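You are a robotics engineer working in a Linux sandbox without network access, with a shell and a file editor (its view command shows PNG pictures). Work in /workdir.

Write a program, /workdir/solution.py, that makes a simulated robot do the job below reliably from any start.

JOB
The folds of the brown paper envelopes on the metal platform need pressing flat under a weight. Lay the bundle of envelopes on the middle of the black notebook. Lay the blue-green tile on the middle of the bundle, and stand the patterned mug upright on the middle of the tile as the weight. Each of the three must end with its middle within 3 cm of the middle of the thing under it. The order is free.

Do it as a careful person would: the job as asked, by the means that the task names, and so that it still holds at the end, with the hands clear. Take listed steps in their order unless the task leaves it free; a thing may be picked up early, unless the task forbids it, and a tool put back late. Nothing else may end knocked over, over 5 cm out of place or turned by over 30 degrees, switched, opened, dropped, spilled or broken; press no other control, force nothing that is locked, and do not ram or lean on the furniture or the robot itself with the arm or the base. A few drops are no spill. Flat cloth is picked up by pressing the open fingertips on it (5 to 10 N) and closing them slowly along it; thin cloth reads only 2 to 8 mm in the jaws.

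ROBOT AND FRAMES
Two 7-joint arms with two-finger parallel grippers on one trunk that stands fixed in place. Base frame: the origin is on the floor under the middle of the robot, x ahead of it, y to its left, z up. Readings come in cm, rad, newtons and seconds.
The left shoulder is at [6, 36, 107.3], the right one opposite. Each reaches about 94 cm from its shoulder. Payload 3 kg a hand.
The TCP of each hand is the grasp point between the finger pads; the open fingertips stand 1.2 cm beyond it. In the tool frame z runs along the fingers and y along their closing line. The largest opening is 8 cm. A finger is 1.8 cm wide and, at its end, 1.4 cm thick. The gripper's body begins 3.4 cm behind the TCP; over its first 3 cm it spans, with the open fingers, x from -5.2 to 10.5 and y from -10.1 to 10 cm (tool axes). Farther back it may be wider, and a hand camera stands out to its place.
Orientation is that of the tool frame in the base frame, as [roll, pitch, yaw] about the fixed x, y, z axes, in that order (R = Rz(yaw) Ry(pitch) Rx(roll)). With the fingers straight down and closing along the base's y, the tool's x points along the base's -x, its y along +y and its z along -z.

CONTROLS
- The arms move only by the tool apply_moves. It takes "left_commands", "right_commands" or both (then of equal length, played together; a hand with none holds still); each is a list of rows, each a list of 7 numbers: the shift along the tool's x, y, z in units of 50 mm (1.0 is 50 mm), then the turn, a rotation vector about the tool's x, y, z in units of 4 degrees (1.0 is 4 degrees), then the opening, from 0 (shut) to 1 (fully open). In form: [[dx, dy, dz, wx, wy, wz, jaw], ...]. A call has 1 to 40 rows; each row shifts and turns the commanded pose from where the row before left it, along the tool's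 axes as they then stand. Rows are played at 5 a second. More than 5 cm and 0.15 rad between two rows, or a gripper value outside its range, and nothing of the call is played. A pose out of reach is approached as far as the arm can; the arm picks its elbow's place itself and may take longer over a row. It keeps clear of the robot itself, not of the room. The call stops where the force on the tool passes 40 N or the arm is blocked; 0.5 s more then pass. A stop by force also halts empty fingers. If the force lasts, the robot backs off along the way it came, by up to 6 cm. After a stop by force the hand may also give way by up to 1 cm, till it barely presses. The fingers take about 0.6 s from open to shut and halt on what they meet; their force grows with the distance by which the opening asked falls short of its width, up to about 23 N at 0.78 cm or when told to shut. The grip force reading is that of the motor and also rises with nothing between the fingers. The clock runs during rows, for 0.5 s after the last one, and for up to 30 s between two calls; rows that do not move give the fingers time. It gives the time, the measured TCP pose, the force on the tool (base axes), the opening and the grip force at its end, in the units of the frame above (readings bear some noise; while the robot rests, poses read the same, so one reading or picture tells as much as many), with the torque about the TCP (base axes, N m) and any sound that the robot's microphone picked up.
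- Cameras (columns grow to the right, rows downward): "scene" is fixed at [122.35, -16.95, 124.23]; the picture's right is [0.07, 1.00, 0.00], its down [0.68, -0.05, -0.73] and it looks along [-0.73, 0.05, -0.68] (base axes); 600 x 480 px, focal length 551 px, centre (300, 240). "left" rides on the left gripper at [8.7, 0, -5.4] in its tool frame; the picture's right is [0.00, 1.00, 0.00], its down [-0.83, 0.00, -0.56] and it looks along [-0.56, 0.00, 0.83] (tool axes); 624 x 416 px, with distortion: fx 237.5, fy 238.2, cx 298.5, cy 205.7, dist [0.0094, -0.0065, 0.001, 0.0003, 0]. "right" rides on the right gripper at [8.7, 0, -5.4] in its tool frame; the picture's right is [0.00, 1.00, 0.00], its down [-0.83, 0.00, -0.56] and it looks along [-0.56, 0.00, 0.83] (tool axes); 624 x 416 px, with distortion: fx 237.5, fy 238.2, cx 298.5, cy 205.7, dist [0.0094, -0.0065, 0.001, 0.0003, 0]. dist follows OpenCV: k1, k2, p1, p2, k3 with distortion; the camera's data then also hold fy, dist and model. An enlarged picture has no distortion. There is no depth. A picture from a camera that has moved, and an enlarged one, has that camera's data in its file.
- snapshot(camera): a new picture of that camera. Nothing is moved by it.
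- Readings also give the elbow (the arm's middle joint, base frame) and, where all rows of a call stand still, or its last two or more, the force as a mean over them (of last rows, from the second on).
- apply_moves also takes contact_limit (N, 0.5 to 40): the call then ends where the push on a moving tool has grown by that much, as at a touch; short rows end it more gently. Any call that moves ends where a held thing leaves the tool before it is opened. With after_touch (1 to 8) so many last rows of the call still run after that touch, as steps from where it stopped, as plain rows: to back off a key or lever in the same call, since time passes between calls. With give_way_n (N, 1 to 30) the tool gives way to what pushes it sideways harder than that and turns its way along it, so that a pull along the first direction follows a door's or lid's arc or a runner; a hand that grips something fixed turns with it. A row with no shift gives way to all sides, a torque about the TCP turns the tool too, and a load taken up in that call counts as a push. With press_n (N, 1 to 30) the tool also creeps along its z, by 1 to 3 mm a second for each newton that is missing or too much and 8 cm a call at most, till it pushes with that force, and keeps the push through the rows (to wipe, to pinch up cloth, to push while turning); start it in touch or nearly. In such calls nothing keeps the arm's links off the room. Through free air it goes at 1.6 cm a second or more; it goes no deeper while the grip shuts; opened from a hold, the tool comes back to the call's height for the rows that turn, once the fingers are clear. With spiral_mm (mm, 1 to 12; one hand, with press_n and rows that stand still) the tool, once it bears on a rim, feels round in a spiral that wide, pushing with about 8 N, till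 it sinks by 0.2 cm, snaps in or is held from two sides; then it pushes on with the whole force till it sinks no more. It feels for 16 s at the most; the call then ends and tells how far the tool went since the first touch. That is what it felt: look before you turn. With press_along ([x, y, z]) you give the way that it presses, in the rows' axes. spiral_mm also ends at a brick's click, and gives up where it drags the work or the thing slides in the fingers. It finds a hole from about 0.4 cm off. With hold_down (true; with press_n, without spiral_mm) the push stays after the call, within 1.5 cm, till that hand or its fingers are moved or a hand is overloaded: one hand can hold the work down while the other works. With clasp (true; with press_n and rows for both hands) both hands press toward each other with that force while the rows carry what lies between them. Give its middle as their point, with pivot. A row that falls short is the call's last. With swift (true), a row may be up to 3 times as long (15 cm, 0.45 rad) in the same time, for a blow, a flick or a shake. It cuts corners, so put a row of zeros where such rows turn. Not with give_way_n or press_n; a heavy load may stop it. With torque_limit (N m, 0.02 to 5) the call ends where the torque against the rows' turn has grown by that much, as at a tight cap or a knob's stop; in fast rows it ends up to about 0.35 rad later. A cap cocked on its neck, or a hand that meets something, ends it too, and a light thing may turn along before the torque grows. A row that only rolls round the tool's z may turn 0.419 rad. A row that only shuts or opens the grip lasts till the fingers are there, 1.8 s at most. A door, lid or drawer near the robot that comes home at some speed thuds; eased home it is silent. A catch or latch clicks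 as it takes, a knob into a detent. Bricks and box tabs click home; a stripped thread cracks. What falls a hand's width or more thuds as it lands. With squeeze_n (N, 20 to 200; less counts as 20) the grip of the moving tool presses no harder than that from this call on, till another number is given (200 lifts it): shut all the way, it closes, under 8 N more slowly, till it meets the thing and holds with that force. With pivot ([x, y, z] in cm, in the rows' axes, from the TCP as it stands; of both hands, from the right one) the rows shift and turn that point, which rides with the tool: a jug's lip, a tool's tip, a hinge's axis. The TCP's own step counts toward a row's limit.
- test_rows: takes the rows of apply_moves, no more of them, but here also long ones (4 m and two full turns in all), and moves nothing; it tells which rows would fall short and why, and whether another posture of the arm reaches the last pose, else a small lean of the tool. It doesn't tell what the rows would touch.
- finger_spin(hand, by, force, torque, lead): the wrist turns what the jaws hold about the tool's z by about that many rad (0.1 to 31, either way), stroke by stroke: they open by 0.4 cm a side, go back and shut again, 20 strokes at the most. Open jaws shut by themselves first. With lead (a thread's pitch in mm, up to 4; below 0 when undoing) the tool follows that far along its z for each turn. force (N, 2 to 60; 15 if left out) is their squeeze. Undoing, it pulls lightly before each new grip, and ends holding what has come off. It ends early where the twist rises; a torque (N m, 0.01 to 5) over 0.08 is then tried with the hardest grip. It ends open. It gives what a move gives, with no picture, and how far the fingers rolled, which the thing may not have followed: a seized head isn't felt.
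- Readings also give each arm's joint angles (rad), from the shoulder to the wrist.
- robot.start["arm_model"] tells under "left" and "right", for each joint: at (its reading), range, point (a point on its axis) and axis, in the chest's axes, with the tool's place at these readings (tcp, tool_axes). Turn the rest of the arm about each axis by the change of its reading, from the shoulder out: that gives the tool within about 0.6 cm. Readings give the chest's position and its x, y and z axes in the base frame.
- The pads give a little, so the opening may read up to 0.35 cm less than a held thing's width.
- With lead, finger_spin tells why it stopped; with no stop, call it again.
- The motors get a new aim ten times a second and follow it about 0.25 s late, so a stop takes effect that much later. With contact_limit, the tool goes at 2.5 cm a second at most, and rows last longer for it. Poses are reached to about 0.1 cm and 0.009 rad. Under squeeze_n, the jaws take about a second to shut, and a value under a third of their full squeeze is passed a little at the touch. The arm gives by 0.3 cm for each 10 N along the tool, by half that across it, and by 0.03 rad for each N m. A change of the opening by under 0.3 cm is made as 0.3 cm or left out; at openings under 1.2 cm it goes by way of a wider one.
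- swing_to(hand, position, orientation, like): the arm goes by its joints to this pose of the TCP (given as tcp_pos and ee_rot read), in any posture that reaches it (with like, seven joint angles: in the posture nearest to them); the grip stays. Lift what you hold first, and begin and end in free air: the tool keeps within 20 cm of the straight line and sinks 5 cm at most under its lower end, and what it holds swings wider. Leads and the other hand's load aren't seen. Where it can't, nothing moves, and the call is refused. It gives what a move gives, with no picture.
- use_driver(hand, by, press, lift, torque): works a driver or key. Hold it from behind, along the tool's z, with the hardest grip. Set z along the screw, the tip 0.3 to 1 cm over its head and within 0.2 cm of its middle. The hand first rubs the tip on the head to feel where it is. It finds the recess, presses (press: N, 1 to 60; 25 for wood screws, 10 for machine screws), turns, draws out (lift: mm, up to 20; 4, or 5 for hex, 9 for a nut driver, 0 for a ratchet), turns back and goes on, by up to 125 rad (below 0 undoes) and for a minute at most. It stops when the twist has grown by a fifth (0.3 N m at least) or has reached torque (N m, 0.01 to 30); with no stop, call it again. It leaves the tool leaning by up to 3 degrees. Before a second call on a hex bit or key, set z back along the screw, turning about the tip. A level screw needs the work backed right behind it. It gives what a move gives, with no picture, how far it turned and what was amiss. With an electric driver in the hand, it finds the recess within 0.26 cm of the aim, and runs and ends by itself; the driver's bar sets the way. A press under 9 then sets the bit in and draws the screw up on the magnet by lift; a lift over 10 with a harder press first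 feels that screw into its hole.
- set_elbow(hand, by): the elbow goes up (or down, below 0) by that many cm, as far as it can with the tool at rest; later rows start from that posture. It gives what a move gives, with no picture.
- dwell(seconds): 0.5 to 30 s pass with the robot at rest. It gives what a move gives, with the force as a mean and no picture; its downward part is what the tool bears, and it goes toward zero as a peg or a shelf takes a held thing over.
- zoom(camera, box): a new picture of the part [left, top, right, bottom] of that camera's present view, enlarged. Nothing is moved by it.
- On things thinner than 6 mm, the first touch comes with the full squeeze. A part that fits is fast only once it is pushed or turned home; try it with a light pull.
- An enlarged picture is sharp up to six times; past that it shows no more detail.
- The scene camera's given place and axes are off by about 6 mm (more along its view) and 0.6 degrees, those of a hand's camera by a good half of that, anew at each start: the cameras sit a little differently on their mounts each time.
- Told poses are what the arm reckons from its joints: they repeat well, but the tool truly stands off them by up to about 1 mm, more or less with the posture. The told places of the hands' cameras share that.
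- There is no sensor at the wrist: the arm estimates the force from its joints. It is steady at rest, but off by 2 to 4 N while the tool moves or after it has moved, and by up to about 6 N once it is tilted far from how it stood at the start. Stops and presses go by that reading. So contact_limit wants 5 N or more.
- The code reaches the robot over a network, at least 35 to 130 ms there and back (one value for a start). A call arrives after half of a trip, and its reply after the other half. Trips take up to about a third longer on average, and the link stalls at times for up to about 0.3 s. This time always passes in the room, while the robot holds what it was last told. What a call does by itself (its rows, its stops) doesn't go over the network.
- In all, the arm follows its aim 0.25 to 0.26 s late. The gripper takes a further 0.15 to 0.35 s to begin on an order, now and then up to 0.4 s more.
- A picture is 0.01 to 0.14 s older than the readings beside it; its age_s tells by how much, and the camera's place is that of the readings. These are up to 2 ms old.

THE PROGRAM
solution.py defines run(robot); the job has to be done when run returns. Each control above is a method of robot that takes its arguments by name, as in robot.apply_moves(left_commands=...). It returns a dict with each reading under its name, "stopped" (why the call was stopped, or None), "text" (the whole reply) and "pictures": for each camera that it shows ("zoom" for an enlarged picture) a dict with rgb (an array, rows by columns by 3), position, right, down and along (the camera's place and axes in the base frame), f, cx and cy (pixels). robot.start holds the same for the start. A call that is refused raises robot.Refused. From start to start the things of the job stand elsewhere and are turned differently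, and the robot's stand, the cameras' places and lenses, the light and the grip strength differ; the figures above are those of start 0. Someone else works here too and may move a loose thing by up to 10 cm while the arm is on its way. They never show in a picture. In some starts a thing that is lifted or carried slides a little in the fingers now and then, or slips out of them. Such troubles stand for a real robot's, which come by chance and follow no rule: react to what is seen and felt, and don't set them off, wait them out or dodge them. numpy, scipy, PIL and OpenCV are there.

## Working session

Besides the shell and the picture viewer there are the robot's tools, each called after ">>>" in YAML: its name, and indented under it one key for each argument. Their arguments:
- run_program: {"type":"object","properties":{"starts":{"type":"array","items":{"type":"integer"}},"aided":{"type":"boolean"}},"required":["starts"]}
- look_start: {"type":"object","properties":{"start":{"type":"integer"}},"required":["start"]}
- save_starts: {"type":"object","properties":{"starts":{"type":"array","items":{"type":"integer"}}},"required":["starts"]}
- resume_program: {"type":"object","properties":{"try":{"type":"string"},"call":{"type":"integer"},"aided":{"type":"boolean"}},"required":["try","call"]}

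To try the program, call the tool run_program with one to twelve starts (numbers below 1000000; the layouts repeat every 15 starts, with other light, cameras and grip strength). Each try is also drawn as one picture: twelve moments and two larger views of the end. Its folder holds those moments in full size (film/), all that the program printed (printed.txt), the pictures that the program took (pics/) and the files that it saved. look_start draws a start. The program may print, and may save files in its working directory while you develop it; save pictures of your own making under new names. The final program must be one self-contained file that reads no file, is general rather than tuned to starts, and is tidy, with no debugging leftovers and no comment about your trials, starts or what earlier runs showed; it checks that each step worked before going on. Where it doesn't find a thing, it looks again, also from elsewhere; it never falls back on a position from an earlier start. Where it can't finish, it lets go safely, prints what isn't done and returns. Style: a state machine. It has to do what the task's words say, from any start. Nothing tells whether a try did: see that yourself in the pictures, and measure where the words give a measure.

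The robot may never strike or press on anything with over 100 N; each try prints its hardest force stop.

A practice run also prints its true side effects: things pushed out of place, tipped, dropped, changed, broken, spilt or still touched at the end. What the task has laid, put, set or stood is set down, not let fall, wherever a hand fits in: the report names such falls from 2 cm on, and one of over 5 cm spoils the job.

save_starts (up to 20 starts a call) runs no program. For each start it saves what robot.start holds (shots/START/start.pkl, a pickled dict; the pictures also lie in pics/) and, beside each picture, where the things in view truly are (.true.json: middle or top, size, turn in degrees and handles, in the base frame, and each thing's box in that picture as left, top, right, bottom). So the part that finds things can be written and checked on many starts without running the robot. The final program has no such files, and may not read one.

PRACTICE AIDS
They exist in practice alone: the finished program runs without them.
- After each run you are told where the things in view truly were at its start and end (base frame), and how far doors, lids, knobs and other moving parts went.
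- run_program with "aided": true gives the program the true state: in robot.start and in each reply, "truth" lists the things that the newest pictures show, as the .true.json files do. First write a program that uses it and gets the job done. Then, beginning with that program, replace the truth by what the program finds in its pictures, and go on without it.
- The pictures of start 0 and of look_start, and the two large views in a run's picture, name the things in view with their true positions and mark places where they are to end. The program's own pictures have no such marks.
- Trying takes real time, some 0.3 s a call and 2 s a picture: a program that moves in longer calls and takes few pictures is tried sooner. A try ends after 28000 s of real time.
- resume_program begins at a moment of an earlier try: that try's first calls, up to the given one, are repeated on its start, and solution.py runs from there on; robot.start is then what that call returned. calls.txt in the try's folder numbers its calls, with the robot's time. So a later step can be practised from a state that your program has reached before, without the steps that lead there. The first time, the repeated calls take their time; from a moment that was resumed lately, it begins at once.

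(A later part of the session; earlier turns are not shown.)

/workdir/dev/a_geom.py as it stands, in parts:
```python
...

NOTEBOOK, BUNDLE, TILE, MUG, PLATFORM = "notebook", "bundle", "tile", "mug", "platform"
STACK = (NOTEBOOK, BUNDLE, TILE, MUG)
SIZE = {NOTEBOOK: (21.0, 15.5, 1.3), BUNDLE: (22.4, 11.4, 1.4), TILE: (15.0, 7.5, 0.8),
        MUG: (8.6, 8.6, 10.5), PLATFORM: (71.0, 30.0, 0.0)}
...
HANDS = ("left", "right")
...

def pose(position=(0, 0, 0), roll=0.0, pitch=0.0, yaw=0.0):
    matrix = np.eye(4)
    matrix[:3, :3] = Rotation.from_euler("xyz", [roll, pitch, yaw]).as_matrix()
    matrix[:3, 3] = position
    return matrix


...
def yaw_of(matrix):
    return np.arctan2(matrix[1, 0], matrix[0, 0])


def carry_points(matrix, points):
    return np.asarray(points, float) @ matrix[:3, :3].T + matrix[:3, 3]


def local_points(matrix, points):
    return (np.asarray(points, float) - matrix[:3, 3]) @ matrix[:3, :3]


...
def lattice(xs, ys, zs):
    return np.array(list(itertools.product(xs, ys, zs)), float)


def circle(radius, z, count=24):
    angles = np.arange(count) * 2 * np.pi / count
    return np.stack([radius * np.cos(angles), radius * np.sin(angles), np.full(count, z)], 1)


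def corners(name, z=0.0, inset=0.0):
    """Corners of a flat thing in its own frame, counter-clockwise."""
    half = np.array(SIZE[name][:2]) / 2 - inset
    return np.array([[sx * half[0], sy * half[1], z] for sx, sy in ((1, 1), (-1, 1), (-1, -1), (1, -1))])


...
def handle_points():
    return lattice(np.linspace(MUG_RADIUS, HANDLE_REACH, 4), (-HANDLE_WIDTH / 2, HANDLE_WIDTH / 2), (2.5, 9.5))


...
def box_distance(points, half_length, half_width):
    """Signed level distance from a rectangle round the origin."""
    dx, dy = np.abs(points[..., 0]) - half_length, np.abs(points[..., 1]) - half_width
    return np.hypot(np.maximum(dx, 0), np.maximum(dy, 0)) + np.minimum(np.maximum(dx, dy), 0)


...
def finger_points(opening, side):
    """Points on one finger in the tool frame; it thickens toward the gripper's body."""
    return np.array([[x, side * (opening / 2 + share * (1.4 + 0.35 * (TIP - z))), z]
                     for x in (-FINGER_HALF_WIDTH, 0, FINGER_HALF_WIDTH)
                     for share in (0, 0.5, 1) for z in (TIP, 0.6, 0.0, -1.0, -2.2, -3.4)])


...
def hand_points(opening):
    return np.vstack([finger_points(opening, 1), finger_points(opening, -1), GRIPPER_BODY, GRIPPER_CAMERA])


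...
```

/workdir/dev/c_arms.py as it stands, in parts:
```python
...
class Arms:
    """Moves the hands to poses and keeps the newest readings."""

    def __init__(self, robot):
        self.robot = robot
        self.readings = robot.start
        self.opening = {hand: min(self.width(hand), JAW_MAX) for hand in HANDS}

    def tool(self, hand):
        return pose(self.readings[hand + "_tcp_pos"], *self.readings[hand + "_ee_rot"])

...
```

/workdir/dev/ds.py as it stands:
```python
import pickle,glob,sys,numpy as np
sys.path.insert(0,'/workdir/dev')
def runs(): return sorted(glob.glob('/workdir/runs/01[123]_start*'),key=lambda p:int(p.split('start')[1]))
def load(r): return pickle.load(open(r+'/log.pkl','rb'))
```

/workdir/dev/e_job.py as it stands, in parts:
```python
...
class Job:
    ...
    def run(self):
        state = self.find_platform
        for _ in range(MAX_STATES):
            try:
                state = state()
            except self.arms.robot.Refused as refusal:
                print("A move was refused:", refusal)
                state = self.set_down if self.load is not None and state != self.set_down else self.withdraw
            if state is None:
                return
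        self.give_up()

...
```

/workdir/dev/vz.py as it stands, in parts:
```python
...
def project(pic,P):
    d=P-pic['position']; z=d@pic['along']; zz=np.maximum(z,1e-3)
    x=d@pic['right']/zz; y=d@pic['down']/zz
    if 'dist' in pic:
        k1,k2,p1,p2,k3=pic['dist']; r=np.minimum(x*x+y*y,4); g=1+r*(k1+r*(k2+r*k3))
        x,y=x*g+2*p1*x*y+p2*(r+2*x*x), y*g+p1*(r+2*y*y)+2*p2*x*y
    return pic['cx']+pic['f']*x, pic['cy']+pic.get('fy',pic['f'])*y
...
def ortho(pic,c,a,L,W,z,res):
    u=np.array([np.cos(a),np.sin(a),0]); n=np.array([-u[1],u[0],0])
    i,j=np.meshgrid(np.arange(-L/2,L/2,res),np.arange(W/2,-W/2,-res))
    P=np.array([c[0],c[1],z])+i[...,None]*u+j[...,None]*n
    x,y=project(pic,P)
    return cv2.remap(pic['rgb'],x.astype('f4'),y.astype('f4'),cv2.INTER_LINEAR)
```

View /workdir/tmp/m1.png

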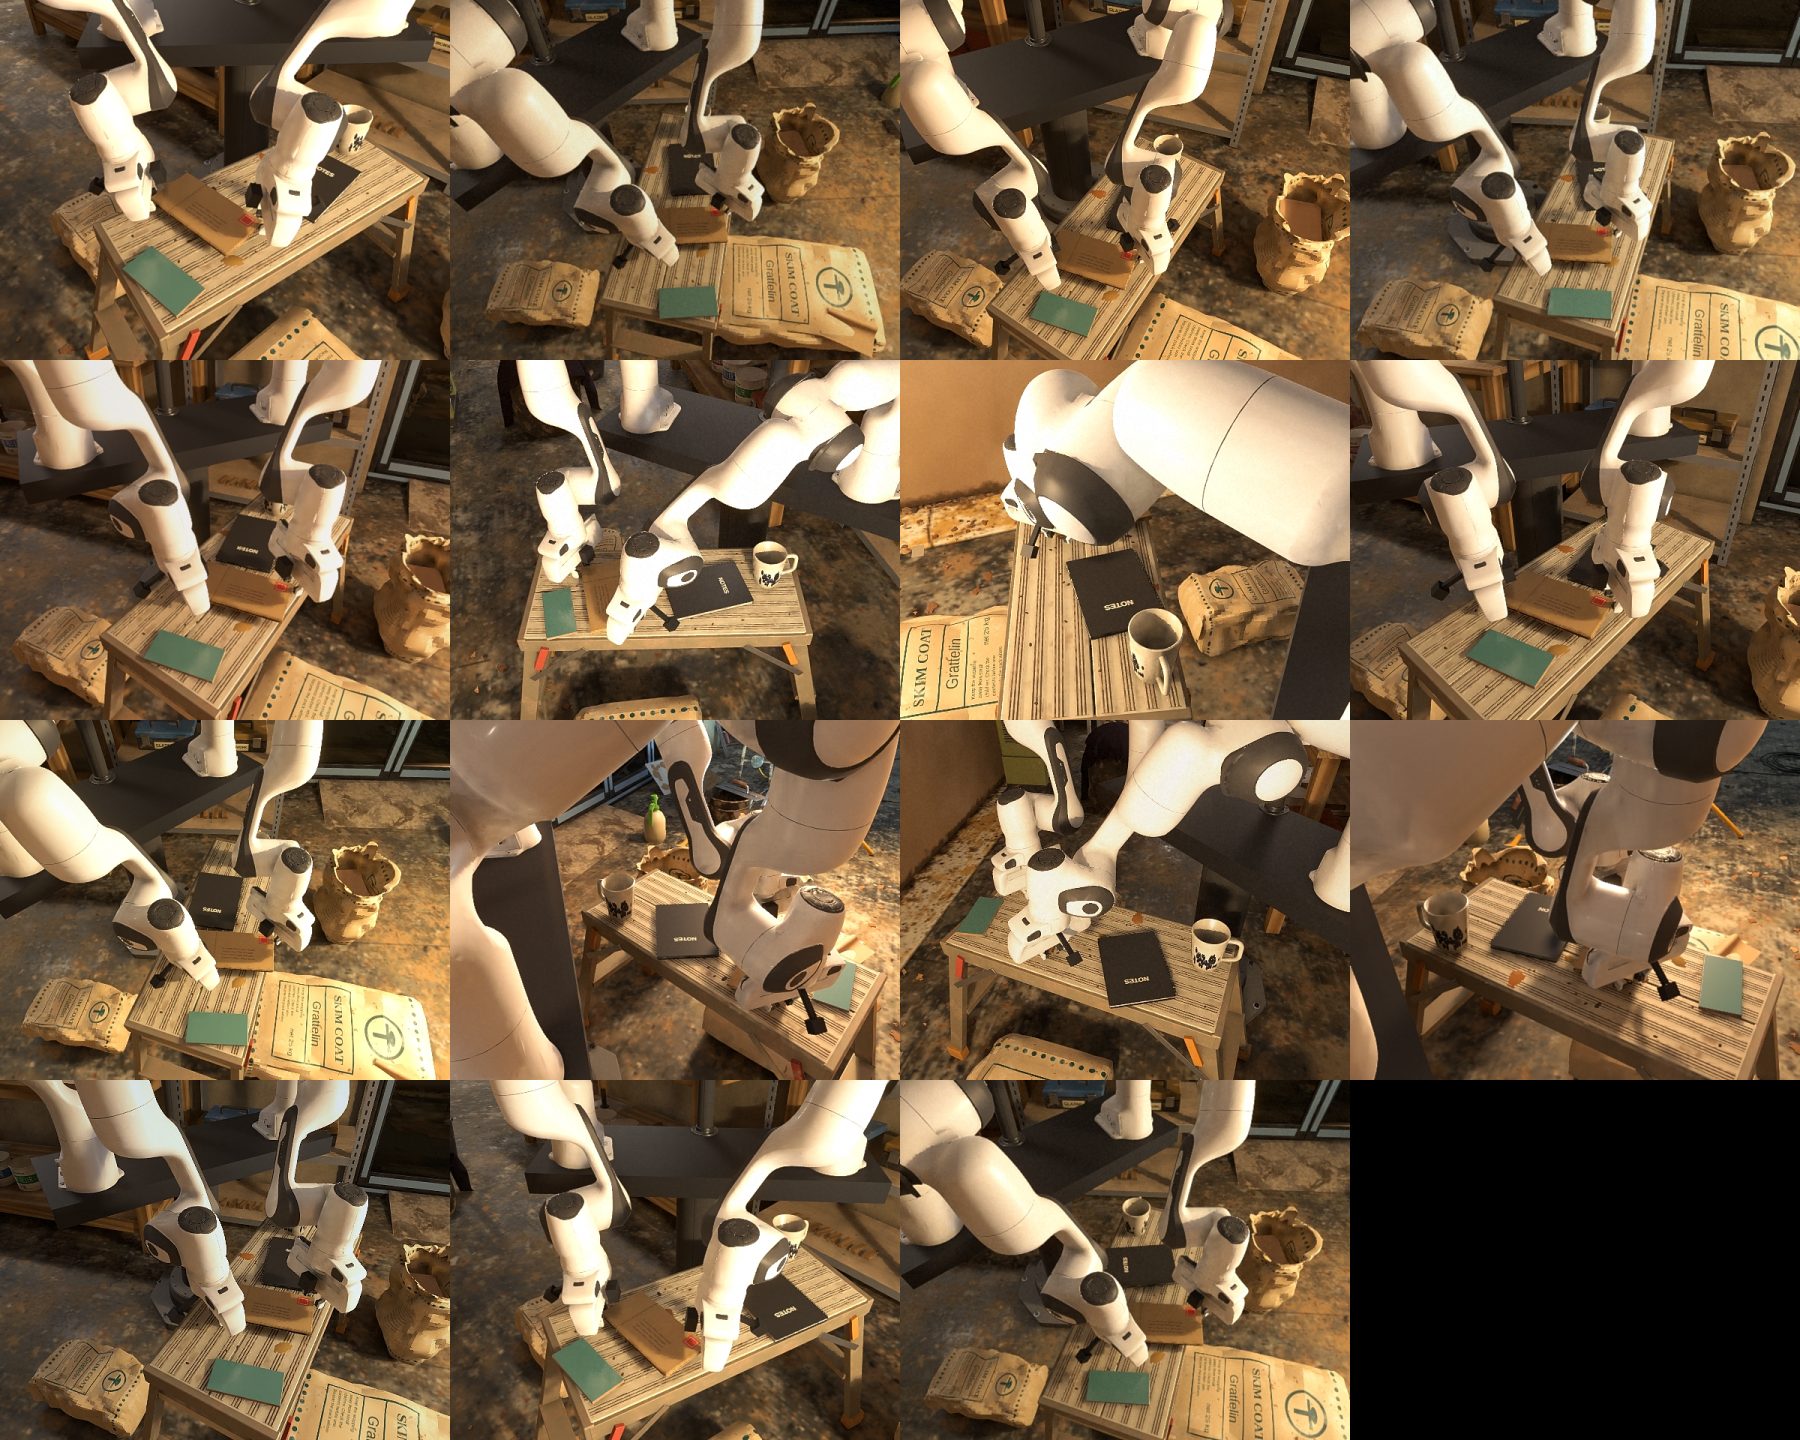

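```bash
cd /workdir && cat > dev/v1.py <<'E'
import sys; sys.path.insert(0,'/workdir/dev')
from a_geom import *
import ds, vz, pickle
np.set_printoptions(precision=2,suppress=True,linewidth=200)
def hullmask(pic,P,m):
    d=(P-pic['position'])@pic['along']; P=P[d>0.5]
    if len(P)<3: return
    u,v=vz.project(pic,P); cv2.fillConvexPoly(m,cv2.convexHull(np.stack([u,v],1).clip(-5000,5000).astype(np.int32)),1)
out=[]
for s,r in enumerate(ds.runs()):
    for i,e in enumerate(ds.load(r)):
        if e['state'] in('find_platform','carry'): continue
        for c in HANDS:
            p=e['pics'][c]; lab=np.zeros(p['rgb'].shape[:2],np.uint8)
            ok=np.ones_like(lab)
            for k,n in enumerate((PLATFORM,)+STACK):
                T=e['platform'] if n==PLATFORM else e['things'][n]
                if n==MUG: P=np.vstack([circle(4.8,0),circle(4.8,11),handle_points()*1.1]);
                else: P=np.vstack([corners(n,0,-0.7),corners(n,SIZE[n][2],-0.7)])
                def dense(Q): return np.vstack([np.linspace(a,b,30) for a,b in zip(Q,np.roll(Q,-1,0))])
                m=np.zeros_like(lab); hullmask(p,carry_points(T,dense(P)),m); lab[m>0]=0
                if n!=MUG:
                    m=np.zeros_like(lab); hullmask(p,carry_points(T,dense(corners(n,SIZE[n][2],2 if n==PLATFORM else 0.8))),m); lab[m>0]=k+1
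            lab[255:]=0
            o=HANDS[1-HANDS.index(c)]; rd=e['readings']
            m=np.zeros_like(lab); hullmask(p,carry_points(pose(rd[o+'_tcp_pos'],*rd[o+'_ee_rot']),np.vstack([hand_points(8),lattice((-9,9),(-9,9),(-30,))])),m); lab[m>0]=0
            img=np.log(cv2.GaussianBlur(p['rgb'].astype('f4'),(0,0),1.0)+4)
            f=np.stack([img[...,1],img[...,0]-img[...,1],img[...,2]-img[...,1]],-1)
            pl=f[lab==1]
            if len(pl)<500: continue
            ref=np.median(pl[pl[:,0]>np.median(pl[:,0])],0)
            for k in range(1,5):
                x=f[lab==k]
                if len(x)>200: out.append((s,i,c,e['state'],k,ref,x[np.random.choice(len(x),150)]))
pickle.dump(out,open('/workdir/tmp/col.pkl','wb'))
E
python3 dev/v1.py && python3 - <<'E'
import pickle,numpy as np
np.set_printoptions(precision=2,suppress=True,linewidth=200)
o=pickle.load(open('/workdir/tmp/col.pkl','rb'))
print('ref',np.percentile([x[5] for x in o if x[4]==1],[0,5,50,95,100],axis=0).T)
for s in range(15):
    for c in ('left','right'):
        a=np.array([x[5] for x in o if x[4]==1 and x[0]==s and x[2]==c]); print(s,c,a.mean(0),a.std(0))
for k,n in enumerate('x plat note bundle tile'.split()):
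    if not k: continue
    a=np.vstack([x[6]-x[5] for x in o if x[4]==k]); print(n); print(np.percentile(a,[1,5,25,50,75,95,99],axis=0).T)
import cv2
im=np.full((800,1600,3),255,np.uint8)
cols={1:(128,128,128),2:(0,0,0),3:(0,100,255),4:(0,160,0)}
for x in o:
    d=(x[6]-x[5])[:40]
    for p in d:
        cv2.circle(im,(int(500+p[1]*600),int(500-p[2]*600)),0,cols[x[4]],-1)
        cv2.circle(im,(int(1400+p[0]*250),int(500-(p[2]-p[1])*400)),0,cols[x[4]],-1)
cv2.imwrite('/workdir/tmp/m1.png',im)
E
```

```text
ref [[ 4.68  4.84  5.05  5.29  5.46]
 [ 0.1   0.18  0.22  0.25  0.26]
 [-0.48 -0.42 -0.38 -0.34 -0.31]]
0 left [ 5.05  0.19 -0.38] [0.07 0.01 0.  ]
0 right [ 4.97  0.19 -0.36] [0.07 0.01 0.01]
1 left [ 5.1   0.23 -0.41] [0.08 0.01 0.01]
1 right [ 4.97  0.22 -0.37] [0.05 0.   0.01]
2 left [ 5.02  0.2  -0.41] [0.08 0.   0.01]
2 right [ 5.07  0.25 -0.42] [0.09 0.   0.01]
3 left [ 5.09  0.21 -0.37] [0.08 0.01 0.01]
3 right [ 5.01  0.21 -0.36] [0.06 0.01 0.01]
4 left [ 5.23  0.24 -0.34] [0.08 0.03 0.01]
4 right [ 5.06  0.24 -0.39] [0.05 0.01 0.01]
5 left [ 5.07  0.22 -0.37] [0.07 0.   0.01]
5 right [ 5.01  0.23 -0.38] [0.09 0.   0.01]
6 left [ 5.24  0.21 -0.38] [0.1  0.03 0.01]
6 right [ 5.22  0.19 -0.35] [0.12 0.03 0.02]
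7 left [ 4.92  0.21 -0.38] [0.1  0.01 0.  ]
7 right [ 4.89  0.22 -0.36] [0.05 0.   0.01]
8 left [ 5.25  0.22 -0.39] [0.08 0.02 0.01]
8 right [ 5.15  0.18 -0.36] [0.07 0.01 0.01]
9 left [ 5.18  0.23 -0.38] [0.09 0.01 0.01]
9 right [ 5.14  0.2  -0.36] [0.04 0.01 0.01]
10 left [ 5.02  0.22 -0.4 ] [0.08 0.01 0.  ]
10 right [ 4.92  0.23 -0.42] [0.08 0.   0.01]
11 left [ 5.03  0.21 -0.37] [0.07 0.   0.  ]
11 right [ 5.06  0.21 -0.36] [0.07 0.01 0.01]
12 left [ 5.08  0.22 -0.33] [0.1  0.01 0.01]
12 right [ 4.96  0.21 -0.34] [0.08 0.   0.  ]
13 left [ 4.98  0.21 -0.41] [0.08 0.   0.  ]
13 right [ 4.84  0.25 -0.41] [0.07 0.   0.  ]
14 left [ 4.93  0.2  -0.4 ] [0.08 0.   0.  ]
14 right [ 5.01  0.24 -0.46] [0.06 0.   0.01]
plat
[[-1.17 -0.79 -0.28 -0.11  0.    0.1   0.22]
 [-0.06 -0.02 -0.    0.01  0.04  0.12  0.2 ]
 [-0.25 -0.15 -0.04 -0.01  0.01  0.03  0.06]]
note
[[-1.49 -1.4  -1.32 -1.23 -1.12 -0.86 -0.42]
 [-0.07 -0.05 -0.02 -0.01  0.02  0.04  0.08]
 [-0.04  0.02  0.09  0.12  0.15  0.19  0.23]]
bundle
[[-0.96 -0.8  -0.35 -0.26 -0.18 -0.06  0.02]
 [ 0.09  0.12  0.14  0.15  0.16  0.39  0.86]
 [-0.29 -0.27 -0.25 -0.23 -0.21 -0.14 -0.04]]
tile
[[-0.98 -0.84 -0.36 -0.29 -0.22 -0.07  0.12]
 [-0.46 -0.45 -0.42 -0.4  -0.37 -0.27 -0.14]
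 [ 0.04  0.08  0.1   0.12  0.13  0.2   0.24]]
```

View /workdir/tmp/m1.png

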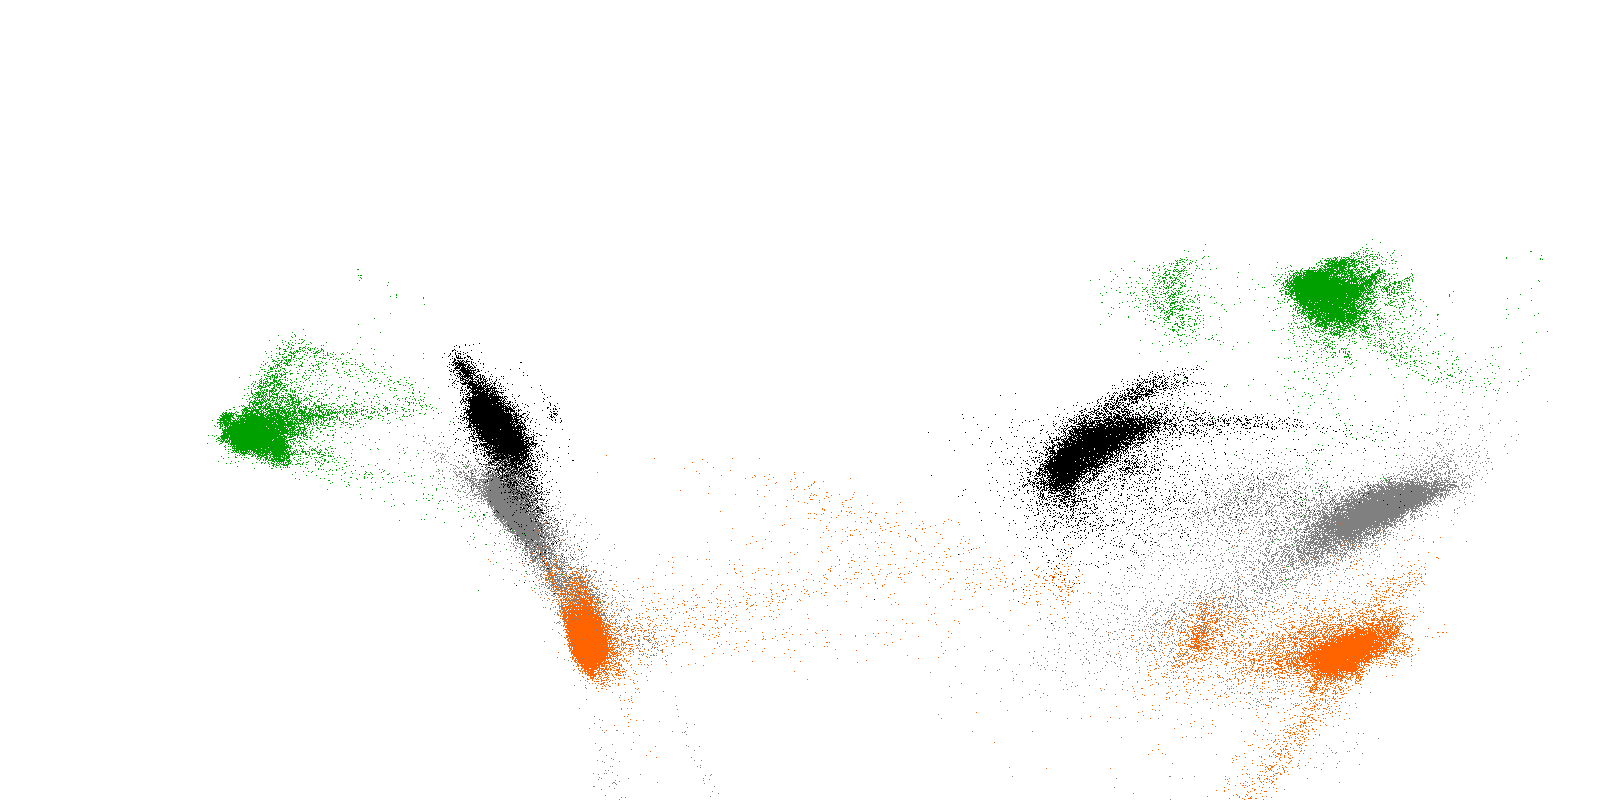

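```bash
cd /workdir && cat > dev/v2.py <<'E'
import sys; sys.path.insert(0,'/workdir/dev')
from a_geom import *
import ds, vz, pickle
ims=[]
R=ds.runs()
for s in (0,2,5,6,9,13):
    L=ds.load(R[s])
    idx=[1]+[i for i,e in enumerate(L) if e['state']=='approach'][-4:][::1][:2]+[len(L)-1]
    row=[]
    for i in idx:
        e=L[i]
        for c in (('left',) if i!=idx[-1] and i!=1 else HANDS):
            T=e['things'][MUG]
            im=vz.ortho(e['pics'][c],T[:2,3],yaw_of(T),22,18,T[2,3]+10.4,0.07).copy()
            for a in circle(4.3,0,16): cv2.circle(im,(int((11+a[0])/.07),int((9-a[1])/.07)),1,(255,0,0),-1)
            for a in ((8.2,0),(4.3,.7),(4.3,-.7)): cv2.circle(im,(int((11+a[0])/.07),int((9-a[1])/.07)),1,(0,255,0),-1)
            row.append(im)
    ims.append(np.hstack(row))
cv2.imwrite('/workdir/tmp/m1.png',np.vstack(ims)[...,::-1])
E
python3 dev/v2.py
```

```text
(no output)
```

View /workdir/tmp/m1.png

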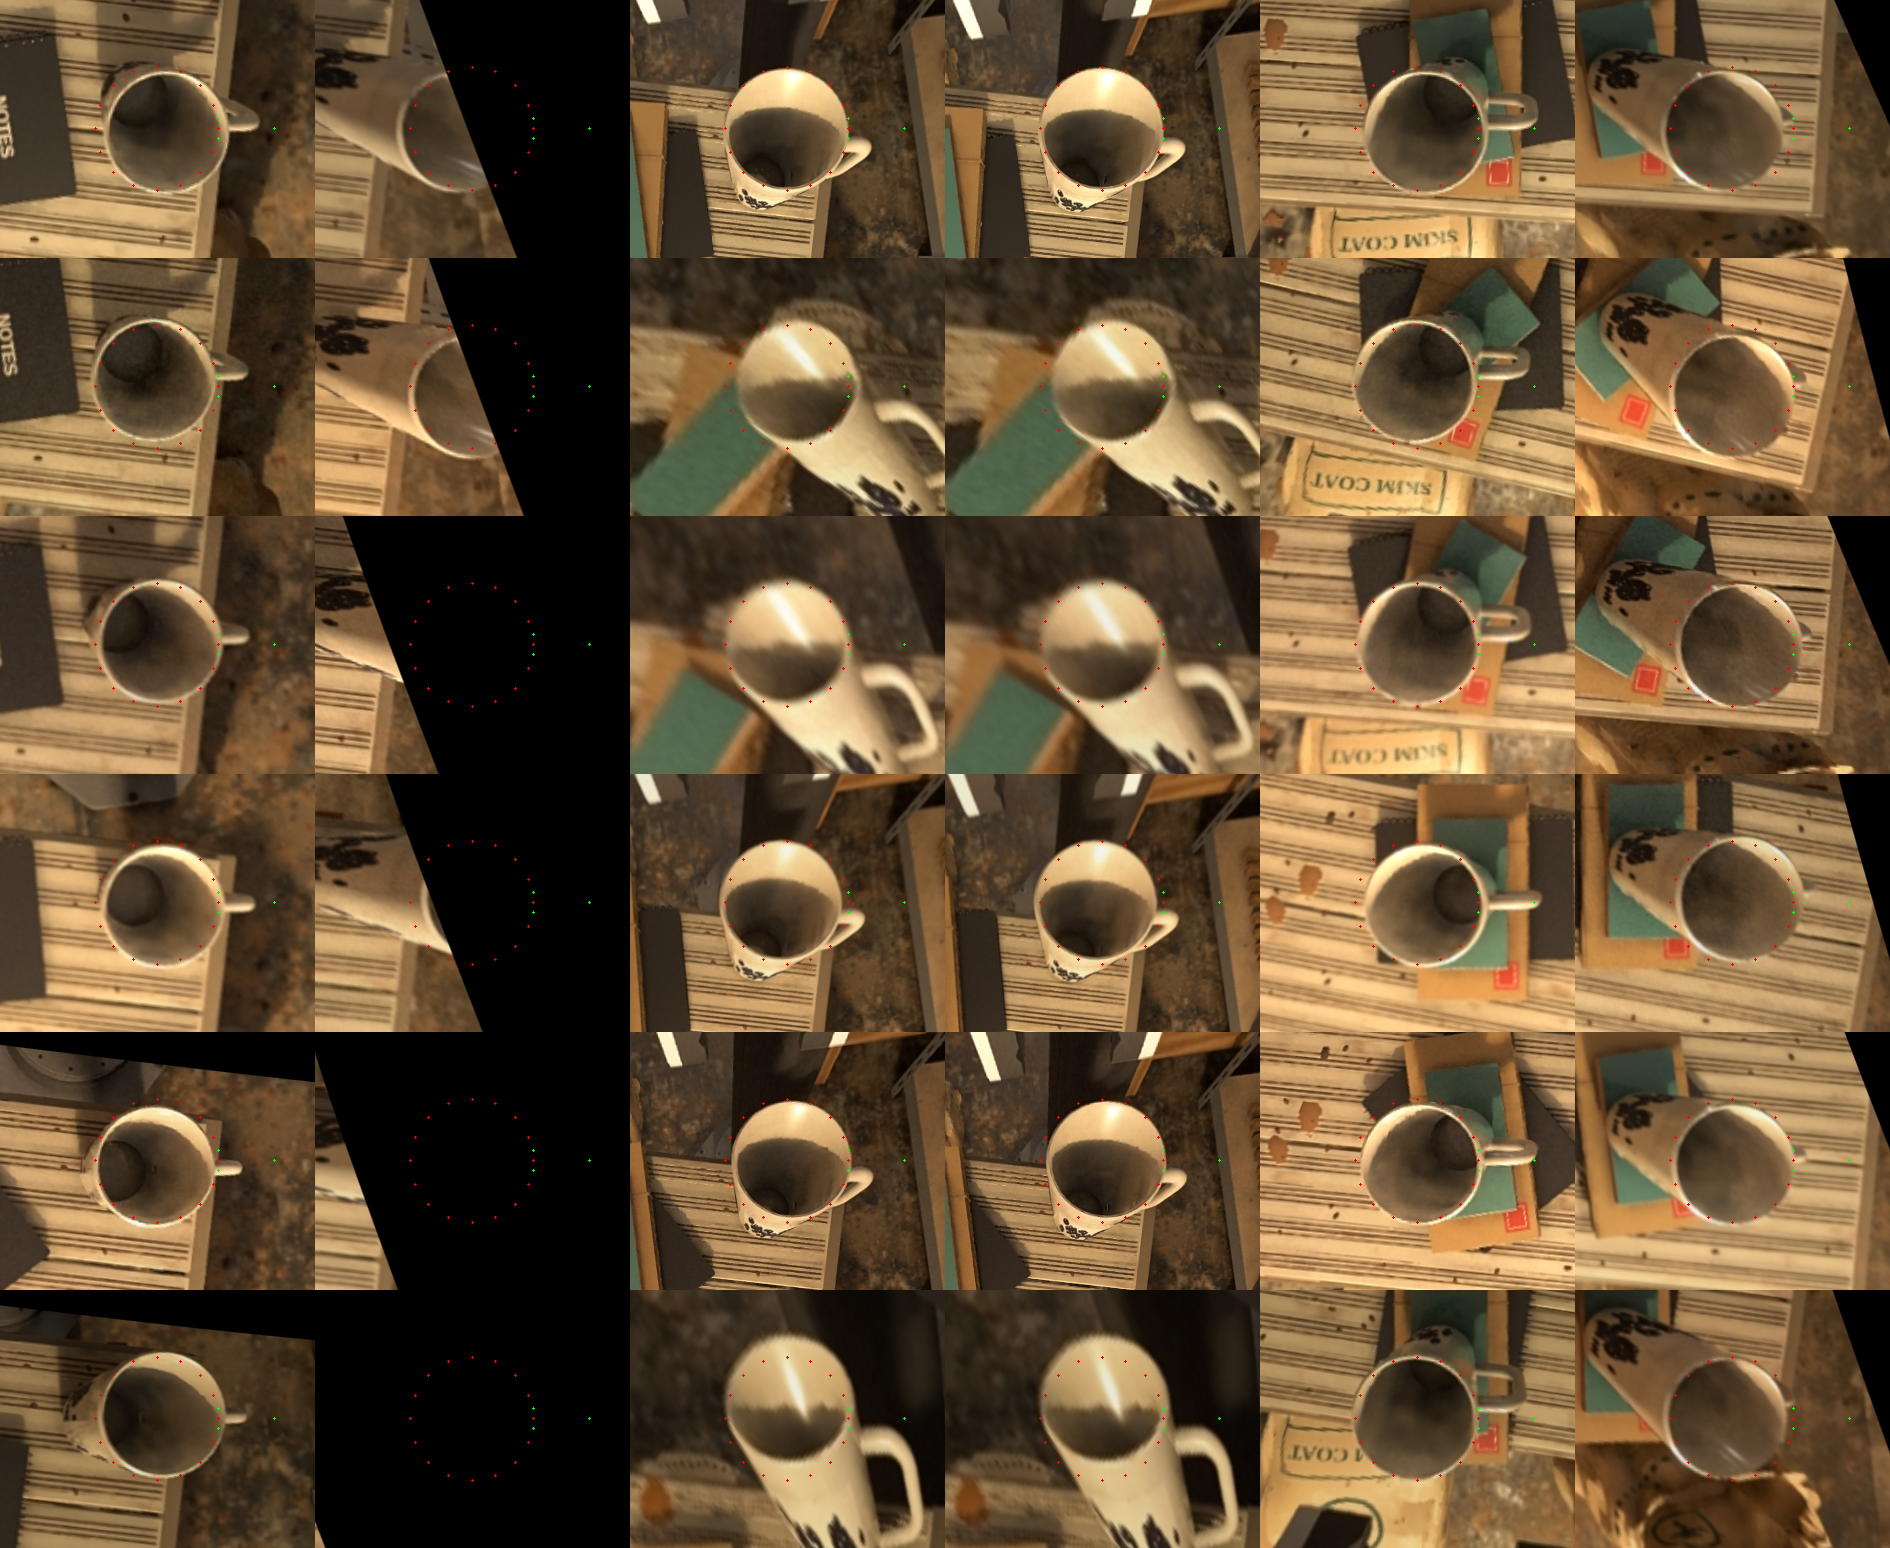

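```bash
cd /workdir && cat > dev/v3.py <<'E'
import sys; sys.path.insert(0,'/workdir/dev')
from a_geom import *
import ds, vz, pickle
np.set_printoptions(precision=2,suppress=True,linewidth=200)
ims=[]
R=ds.runs()
cands=[]
for s in range(15):
    L=ds.load(R[s])
    for i,e in enumerate(L):
        if MUG not in e['things'] or e['state']=='carry': continue
        T=e['things'][MUG]
        for c in HANDS:
            p=e['pics'][c]; d=local_points(T,p['position'])-[6,0,5]
            u,v=vz.project(p,carry_points(T,[[6,0,5]]))
            if 40<u<580 and 40<v<240: cands.append((abs(d[1])/np.linalg.norm(d)-0.004*np.linalg.norm(d),s,i,c,p,T))
cands.sort(key=lambda c:-c[0]); used=set()
for sc,s,i,c,p,T in cands:
    if s in used: continue
    used.add(s)
    x,z=np.meshgrid(np.arange(-6,11,.04),np.arange(13,-2,-.04))
    P=carry_points(T,np.stack([x,x*0,z],-1)); u,v=vz.project(p,P)
    im=cv2.remap(p['rgb'],u.astype('f4'),v.astype('f4'),cv2.INTER_CUBIC)
    for a in range(-5,11):
        for b in range(0,12): cv2.circle(im,(int((a+6)/.04),int((13-b)/.04)),2 if a%5==0 or b%5==0 else 1,(255,0,0),-1)
    ims.append(im)
    if len(ims)==8: break
cv2.imwrite('/workdir/tmp/m1.png',np.vstack([np.hstack(ims[:4]),np.hstack(ims[4:])])[...,::-1])
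# fingers
ims=[]
for s in (0,5,7,11):
  e=ds.load(R[s])[1]
  for c in HANDS:
    p=e['pics'][c]; rd=e['readings']; T=pose(rd[c+'_tcp_pos'],*rd[c+'_ee_rot'])
    print(s,c,local_points(T,p['position']),p['along']@T[:3,:3],rd[c+'_gripper_width'])
    im=cv2.resize(p['rgb'][250:416,30:570],None,fx=1.75,fy=1.75,interpolation=cv2.INTER_CUBIC)
    for side in (1,-1):
        for P,col in ((finger_points(8,side),(0,255,0)),(lattice((-.9,.9),(4*side,4.8*side),(1.2,-0.6)),(255,0,0))):
            u,v=vz.project(p,carry_points(T,P))
            cv2.polylines(im,[cv2.convexHull(np.stack([(u-30+.5)*1.75-.5,(v-250+.5)*1.75-.5],1).round().astype(np.int32))],True,col,1)
    ims.append(im)
cv2.imwrite('/workdir/tmp/m2.png',np.vstack([np.hstack(ims[i:i+2]) for i in (0,2,4,6)])[...,::-1])
E
python3 dev/v3.py
```

```text
0 left [ 8.59  0.11 -5.3 ] [-0.56  0.    0.83] 8.02
0 right [ 8.63  0.07 -5.3 ] [-0.56  0.    0.83] 8.02
5 left [ 8.76 -0.09 -5.3 ] [-0.56 -0.    0.83] 7.99
5 right [ 8.73 -0.13 -5.18] [-0.56 -0.    0.83] 7.99
7 left [ 8.5   0.08 -5.36] [-0.56 -0.    0.83] 7.99
7 right [ 8.64  0.03 -5.35] [-0.56 -0.    0.83] 7.99
11 left [ 8.51  0.01 -5.33] [-0.56 -0.    0.83] 8.0
11 right [ 8.62 -0.03 -5.25] [-0.56 -0.    0.83] 8.0
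```

View /workdir/tmp/m1.png

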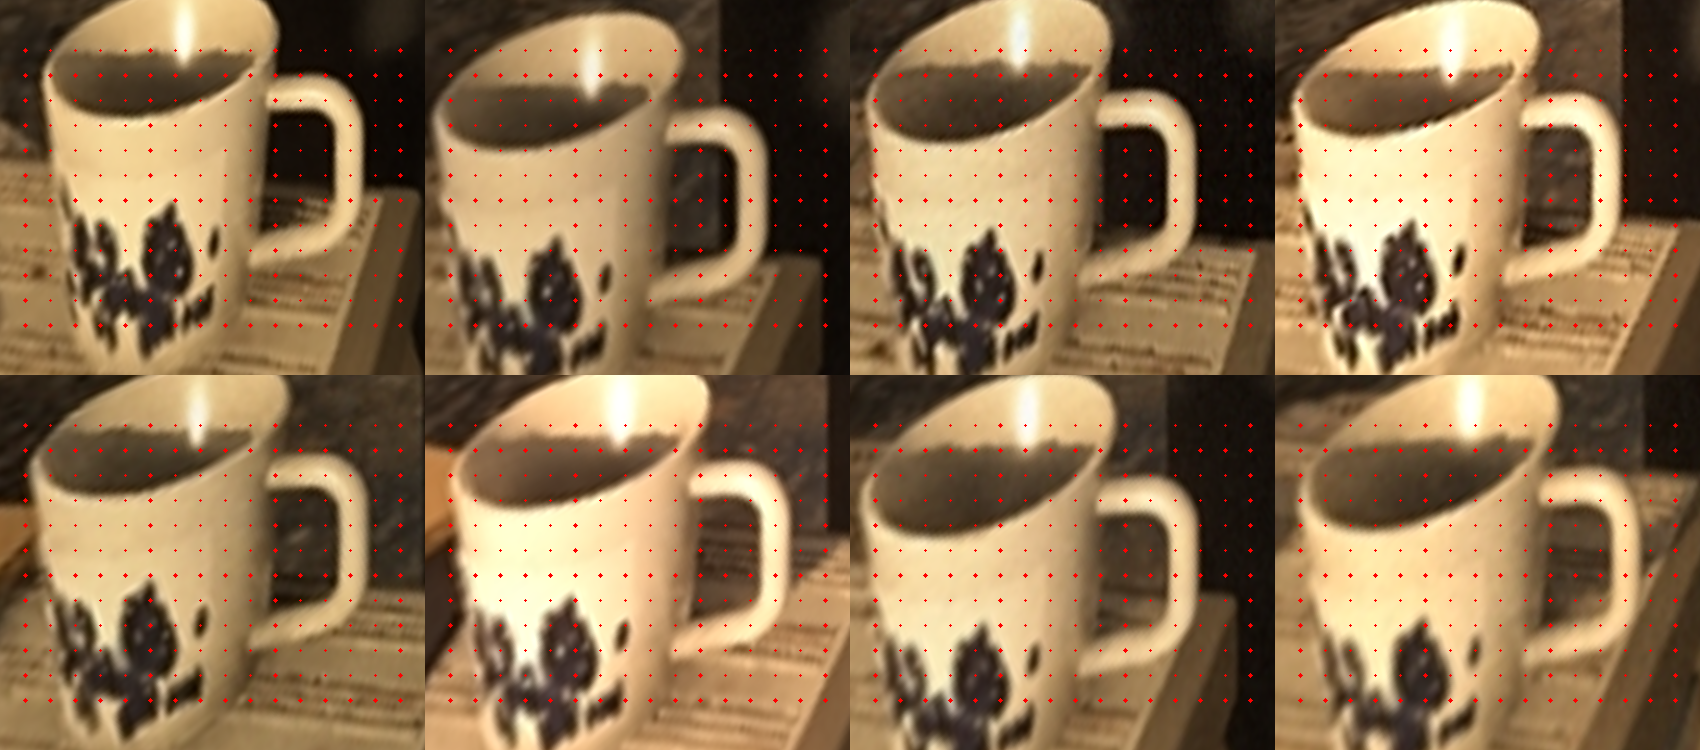

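View /workdir/tmp/m2.png

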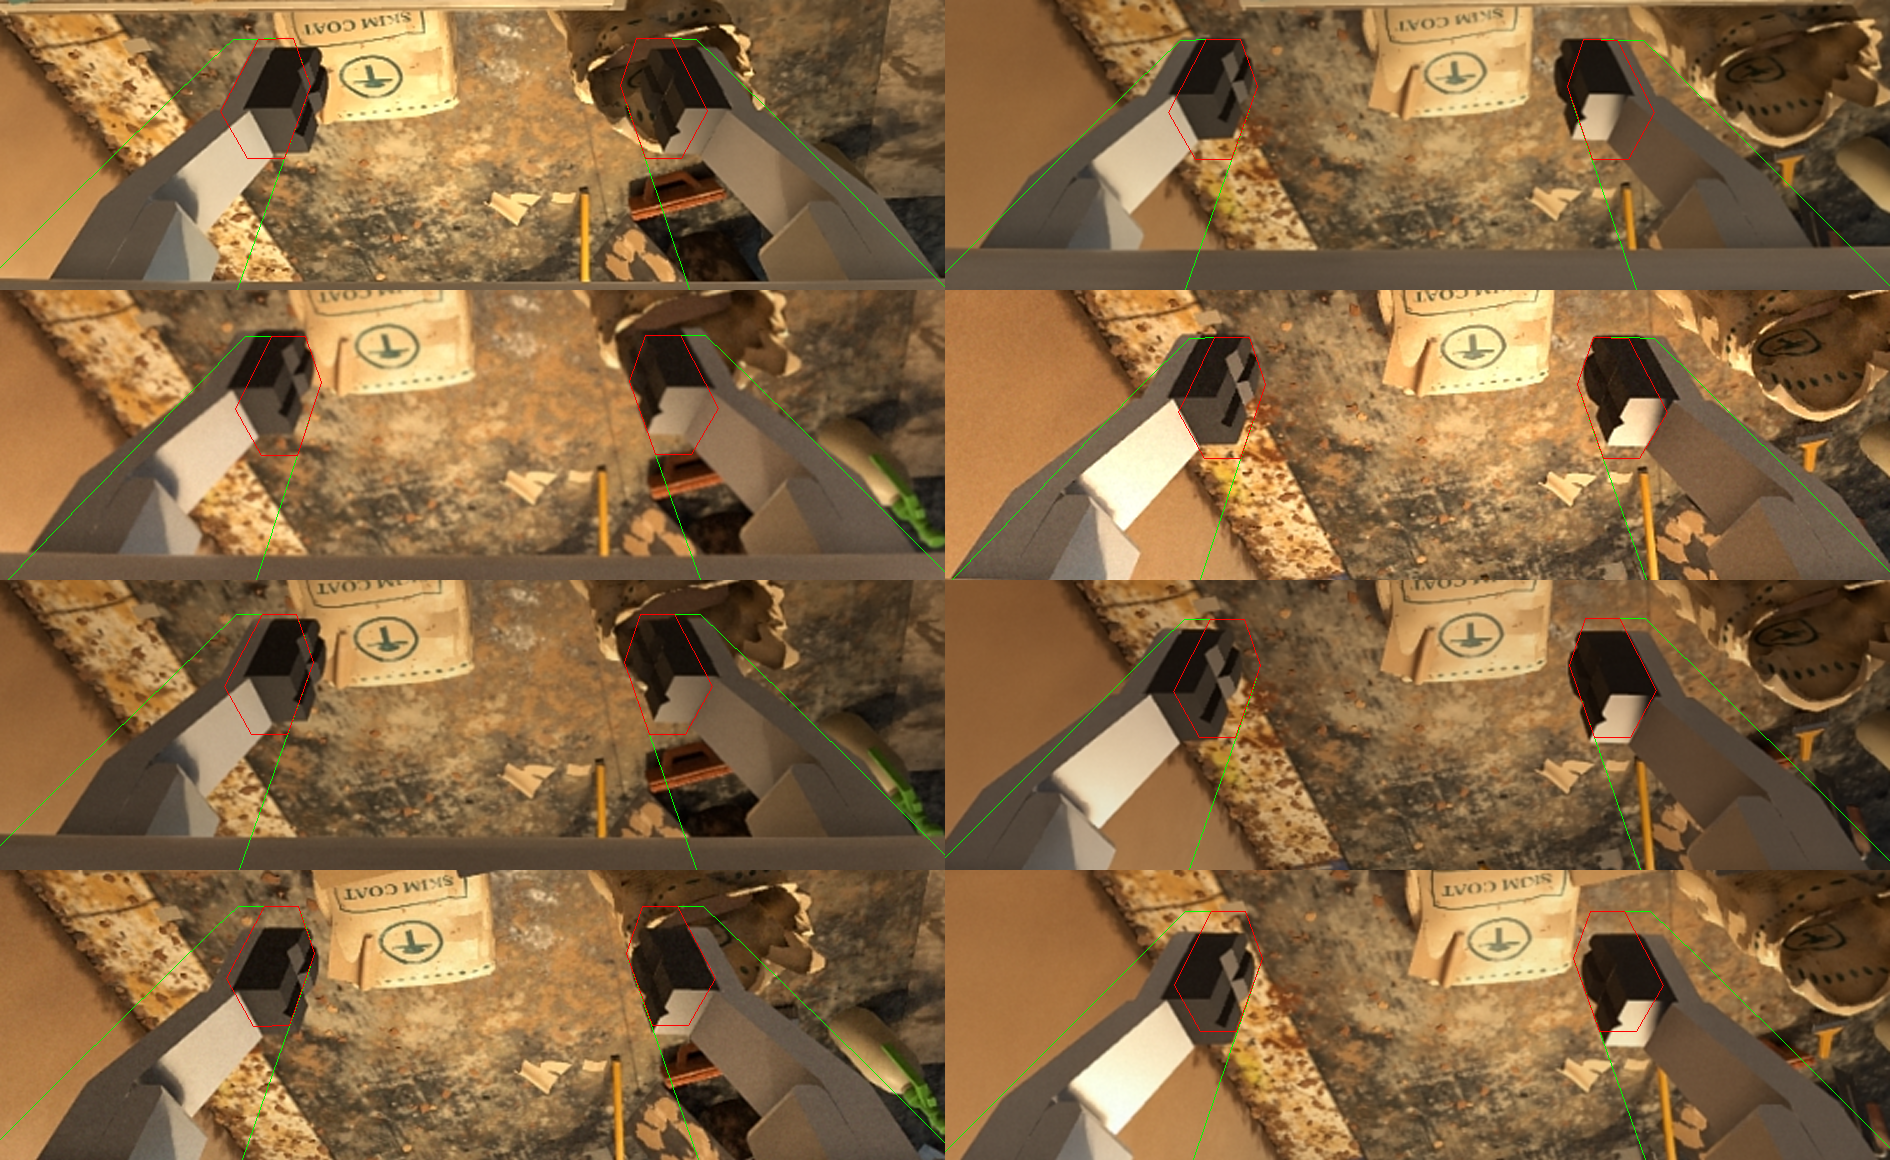

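```bash
cd /workdir && cat > dev/v4.py <<'E'
import sys,time; sys.path.insert(0,'/workdir/dev')
from a_geom import *
import ds, vz, pickle
np.set_printoptions(precision=2,suppress=True,linewidth=200)
R=ds.runs(); ims=[]
x,y=np.meshgrid(np.arange(5,110,.5),np.arange(-60,60,.5))
def kernel(L,W,yaw,cell):
    n=int(np.hypot(L,W)/2/cell)+2; a=np.arange(-n,n+1)*cell; X,Y=np.meshgrid(a,a)
    P=local_points(pose(yaw=yaw),np.stack([X,Y,X*0],-1))
    return np.clip(0.5-box_distance(P,L/2,W/2)/cell,0,1).astype('f4')
for s in range(15):
    e=ds.load(R[s])[0]; t0=time.time()
    gs={c:cv2.GaussianBlur(np.log(e['pics'][c]['rgb'].astype('f4').mean(2)+4),(0,0),1.5) for c in HANDS}
    def match(z):
        D=[];ok=1
        for c in HANDS:
            u,v=vz.project(e['pics'][c],np.stack([x,y,x*0+z],-1))
            g=cv2.remap(gs[c],u.astype('f4'),v.astype('f4'),cv2.INTER_LINEAR,borderMode=cv2.BORDER_REPLICATE)
            ok=ok*((u>0)&(u<623)&(v>0)&(v<260))
            D.append(g-cv2.GaussianBlur(g,(0,0),4))
        b=lambda a:cv2.GaussianBlur(a,(0,0),3)
        return 2*b(D[0]*D[1])/(b(D[0]**2+D[1]**2)+1e-3),ok
    zs=np.arange(35,80,.5); sc=[]
    for z in zs:
        m,ok=match(z); sc.append((np.maximum(m-.5,0)*ok).sum()*.25)
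    sc=np.array(sc); z=zs[sc.argmax()]
    m,ok=match(z); E=((m-.3)*ok).astype('f4')
    best=(-1,)
    for yaw in np.radians(np.arange(-180,0,3)):
        r=cv2.filter2D(E,-1,kernel(71,30,yaw,.5),borderType=cv2.BORDER_CONSTANT); i=np.unravel_index(r.argmax(),r.shape)
        if r[i]>best[0]: best=(r[i],x[i],y[i],np.degrees(yaw))
    print(s,z,sc.max().round(),sc[np.abs(zs-z)>3].max().round(),np.array(best),e['platform'][:2,3],np.degrees(yaw_of(e['platform'])),round(time.time()-t0,1))
    ims.append(((m*ok+1)*127).astype('u1'))
ims.append(ims[0]*0)
cv2.imwrite('/workdir/tmp/m1.png',np.vstack([np.hstack(ims[:8]),np.hstack(ims[8:])]))
E
python3 dev/v4.py
```

```text
0 55.5 420.0 61.0 [2678.63   58.5    -2.5   -63.  ] [55.  -1.4] -59.99999999999999 0.7
1 56.5 318.0 56.0 [2108.31   52.     -0.5   -63.  ] [55.  -1.4] -59.99999999999999 0.5
2 59.0 178.0 25.0 [777.32  57.   -10.5  -63.  ] [55.  -1.4] -59.99999999999999 0.5
3 57.0 460.0 54.0 [2947.96   54.      3.    -66.  ] [55.  -1.4] -59.99999999999999 0.6
4 57.5 349.0 63.0 [2204.21   55.    -10.    -63.  ] [55.  -1.4] -59.99999999999999 0.5
5 57.0 314.0 37.0 [2201.28   51.      1.    -66.  ] [55.  -1.4] -59.99999999999999 0.5
6 56.0 289.0 91.0 [1789.23   58.5     0.    -66.  ] [55.  -1.4] -59.99999999999999 0.5
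7 56.5 337.0 53.0 [2447.95   51.5     2.    -63.  ] [55.  -1.4] -59.99999999999999 0.5
8 57.0 417.0 86.0 [2807.1   51.    -0.5  -66. ] [55.  -1.4] -59.99999999999999 0.5
9 57.0 447.0 54.0 [2868.45   51.5    -0.5   -66.  ] [55.  -1.4] -59.99999999999999 0.5
10 57.0 395.0 65.0 [2442.19   50.5    -1.    -63.  ] [55.  -1.4] -59.99999999999999 0.5
11 57.0 344.0 61.0 [2377.13   51.5     7.    -66.  ] [55.  -1.4] -59.99999999999999 0.5
12 57.5 387.0 47.0 [2467.63   55.5    -7.5   -66.  ] [55.  -1.4] -59.99999999999999 0.5
13 57.5 311.0 60.0 [2357.97   46.5     5.    -63.  ] [55.  -1.4] -59.99999999999999 0.5
14 58.5 425.0 49.0 [2826.22   50.5    -1.    -66.  ] [55.  -1.4] -59.99999999999999 0.5
```

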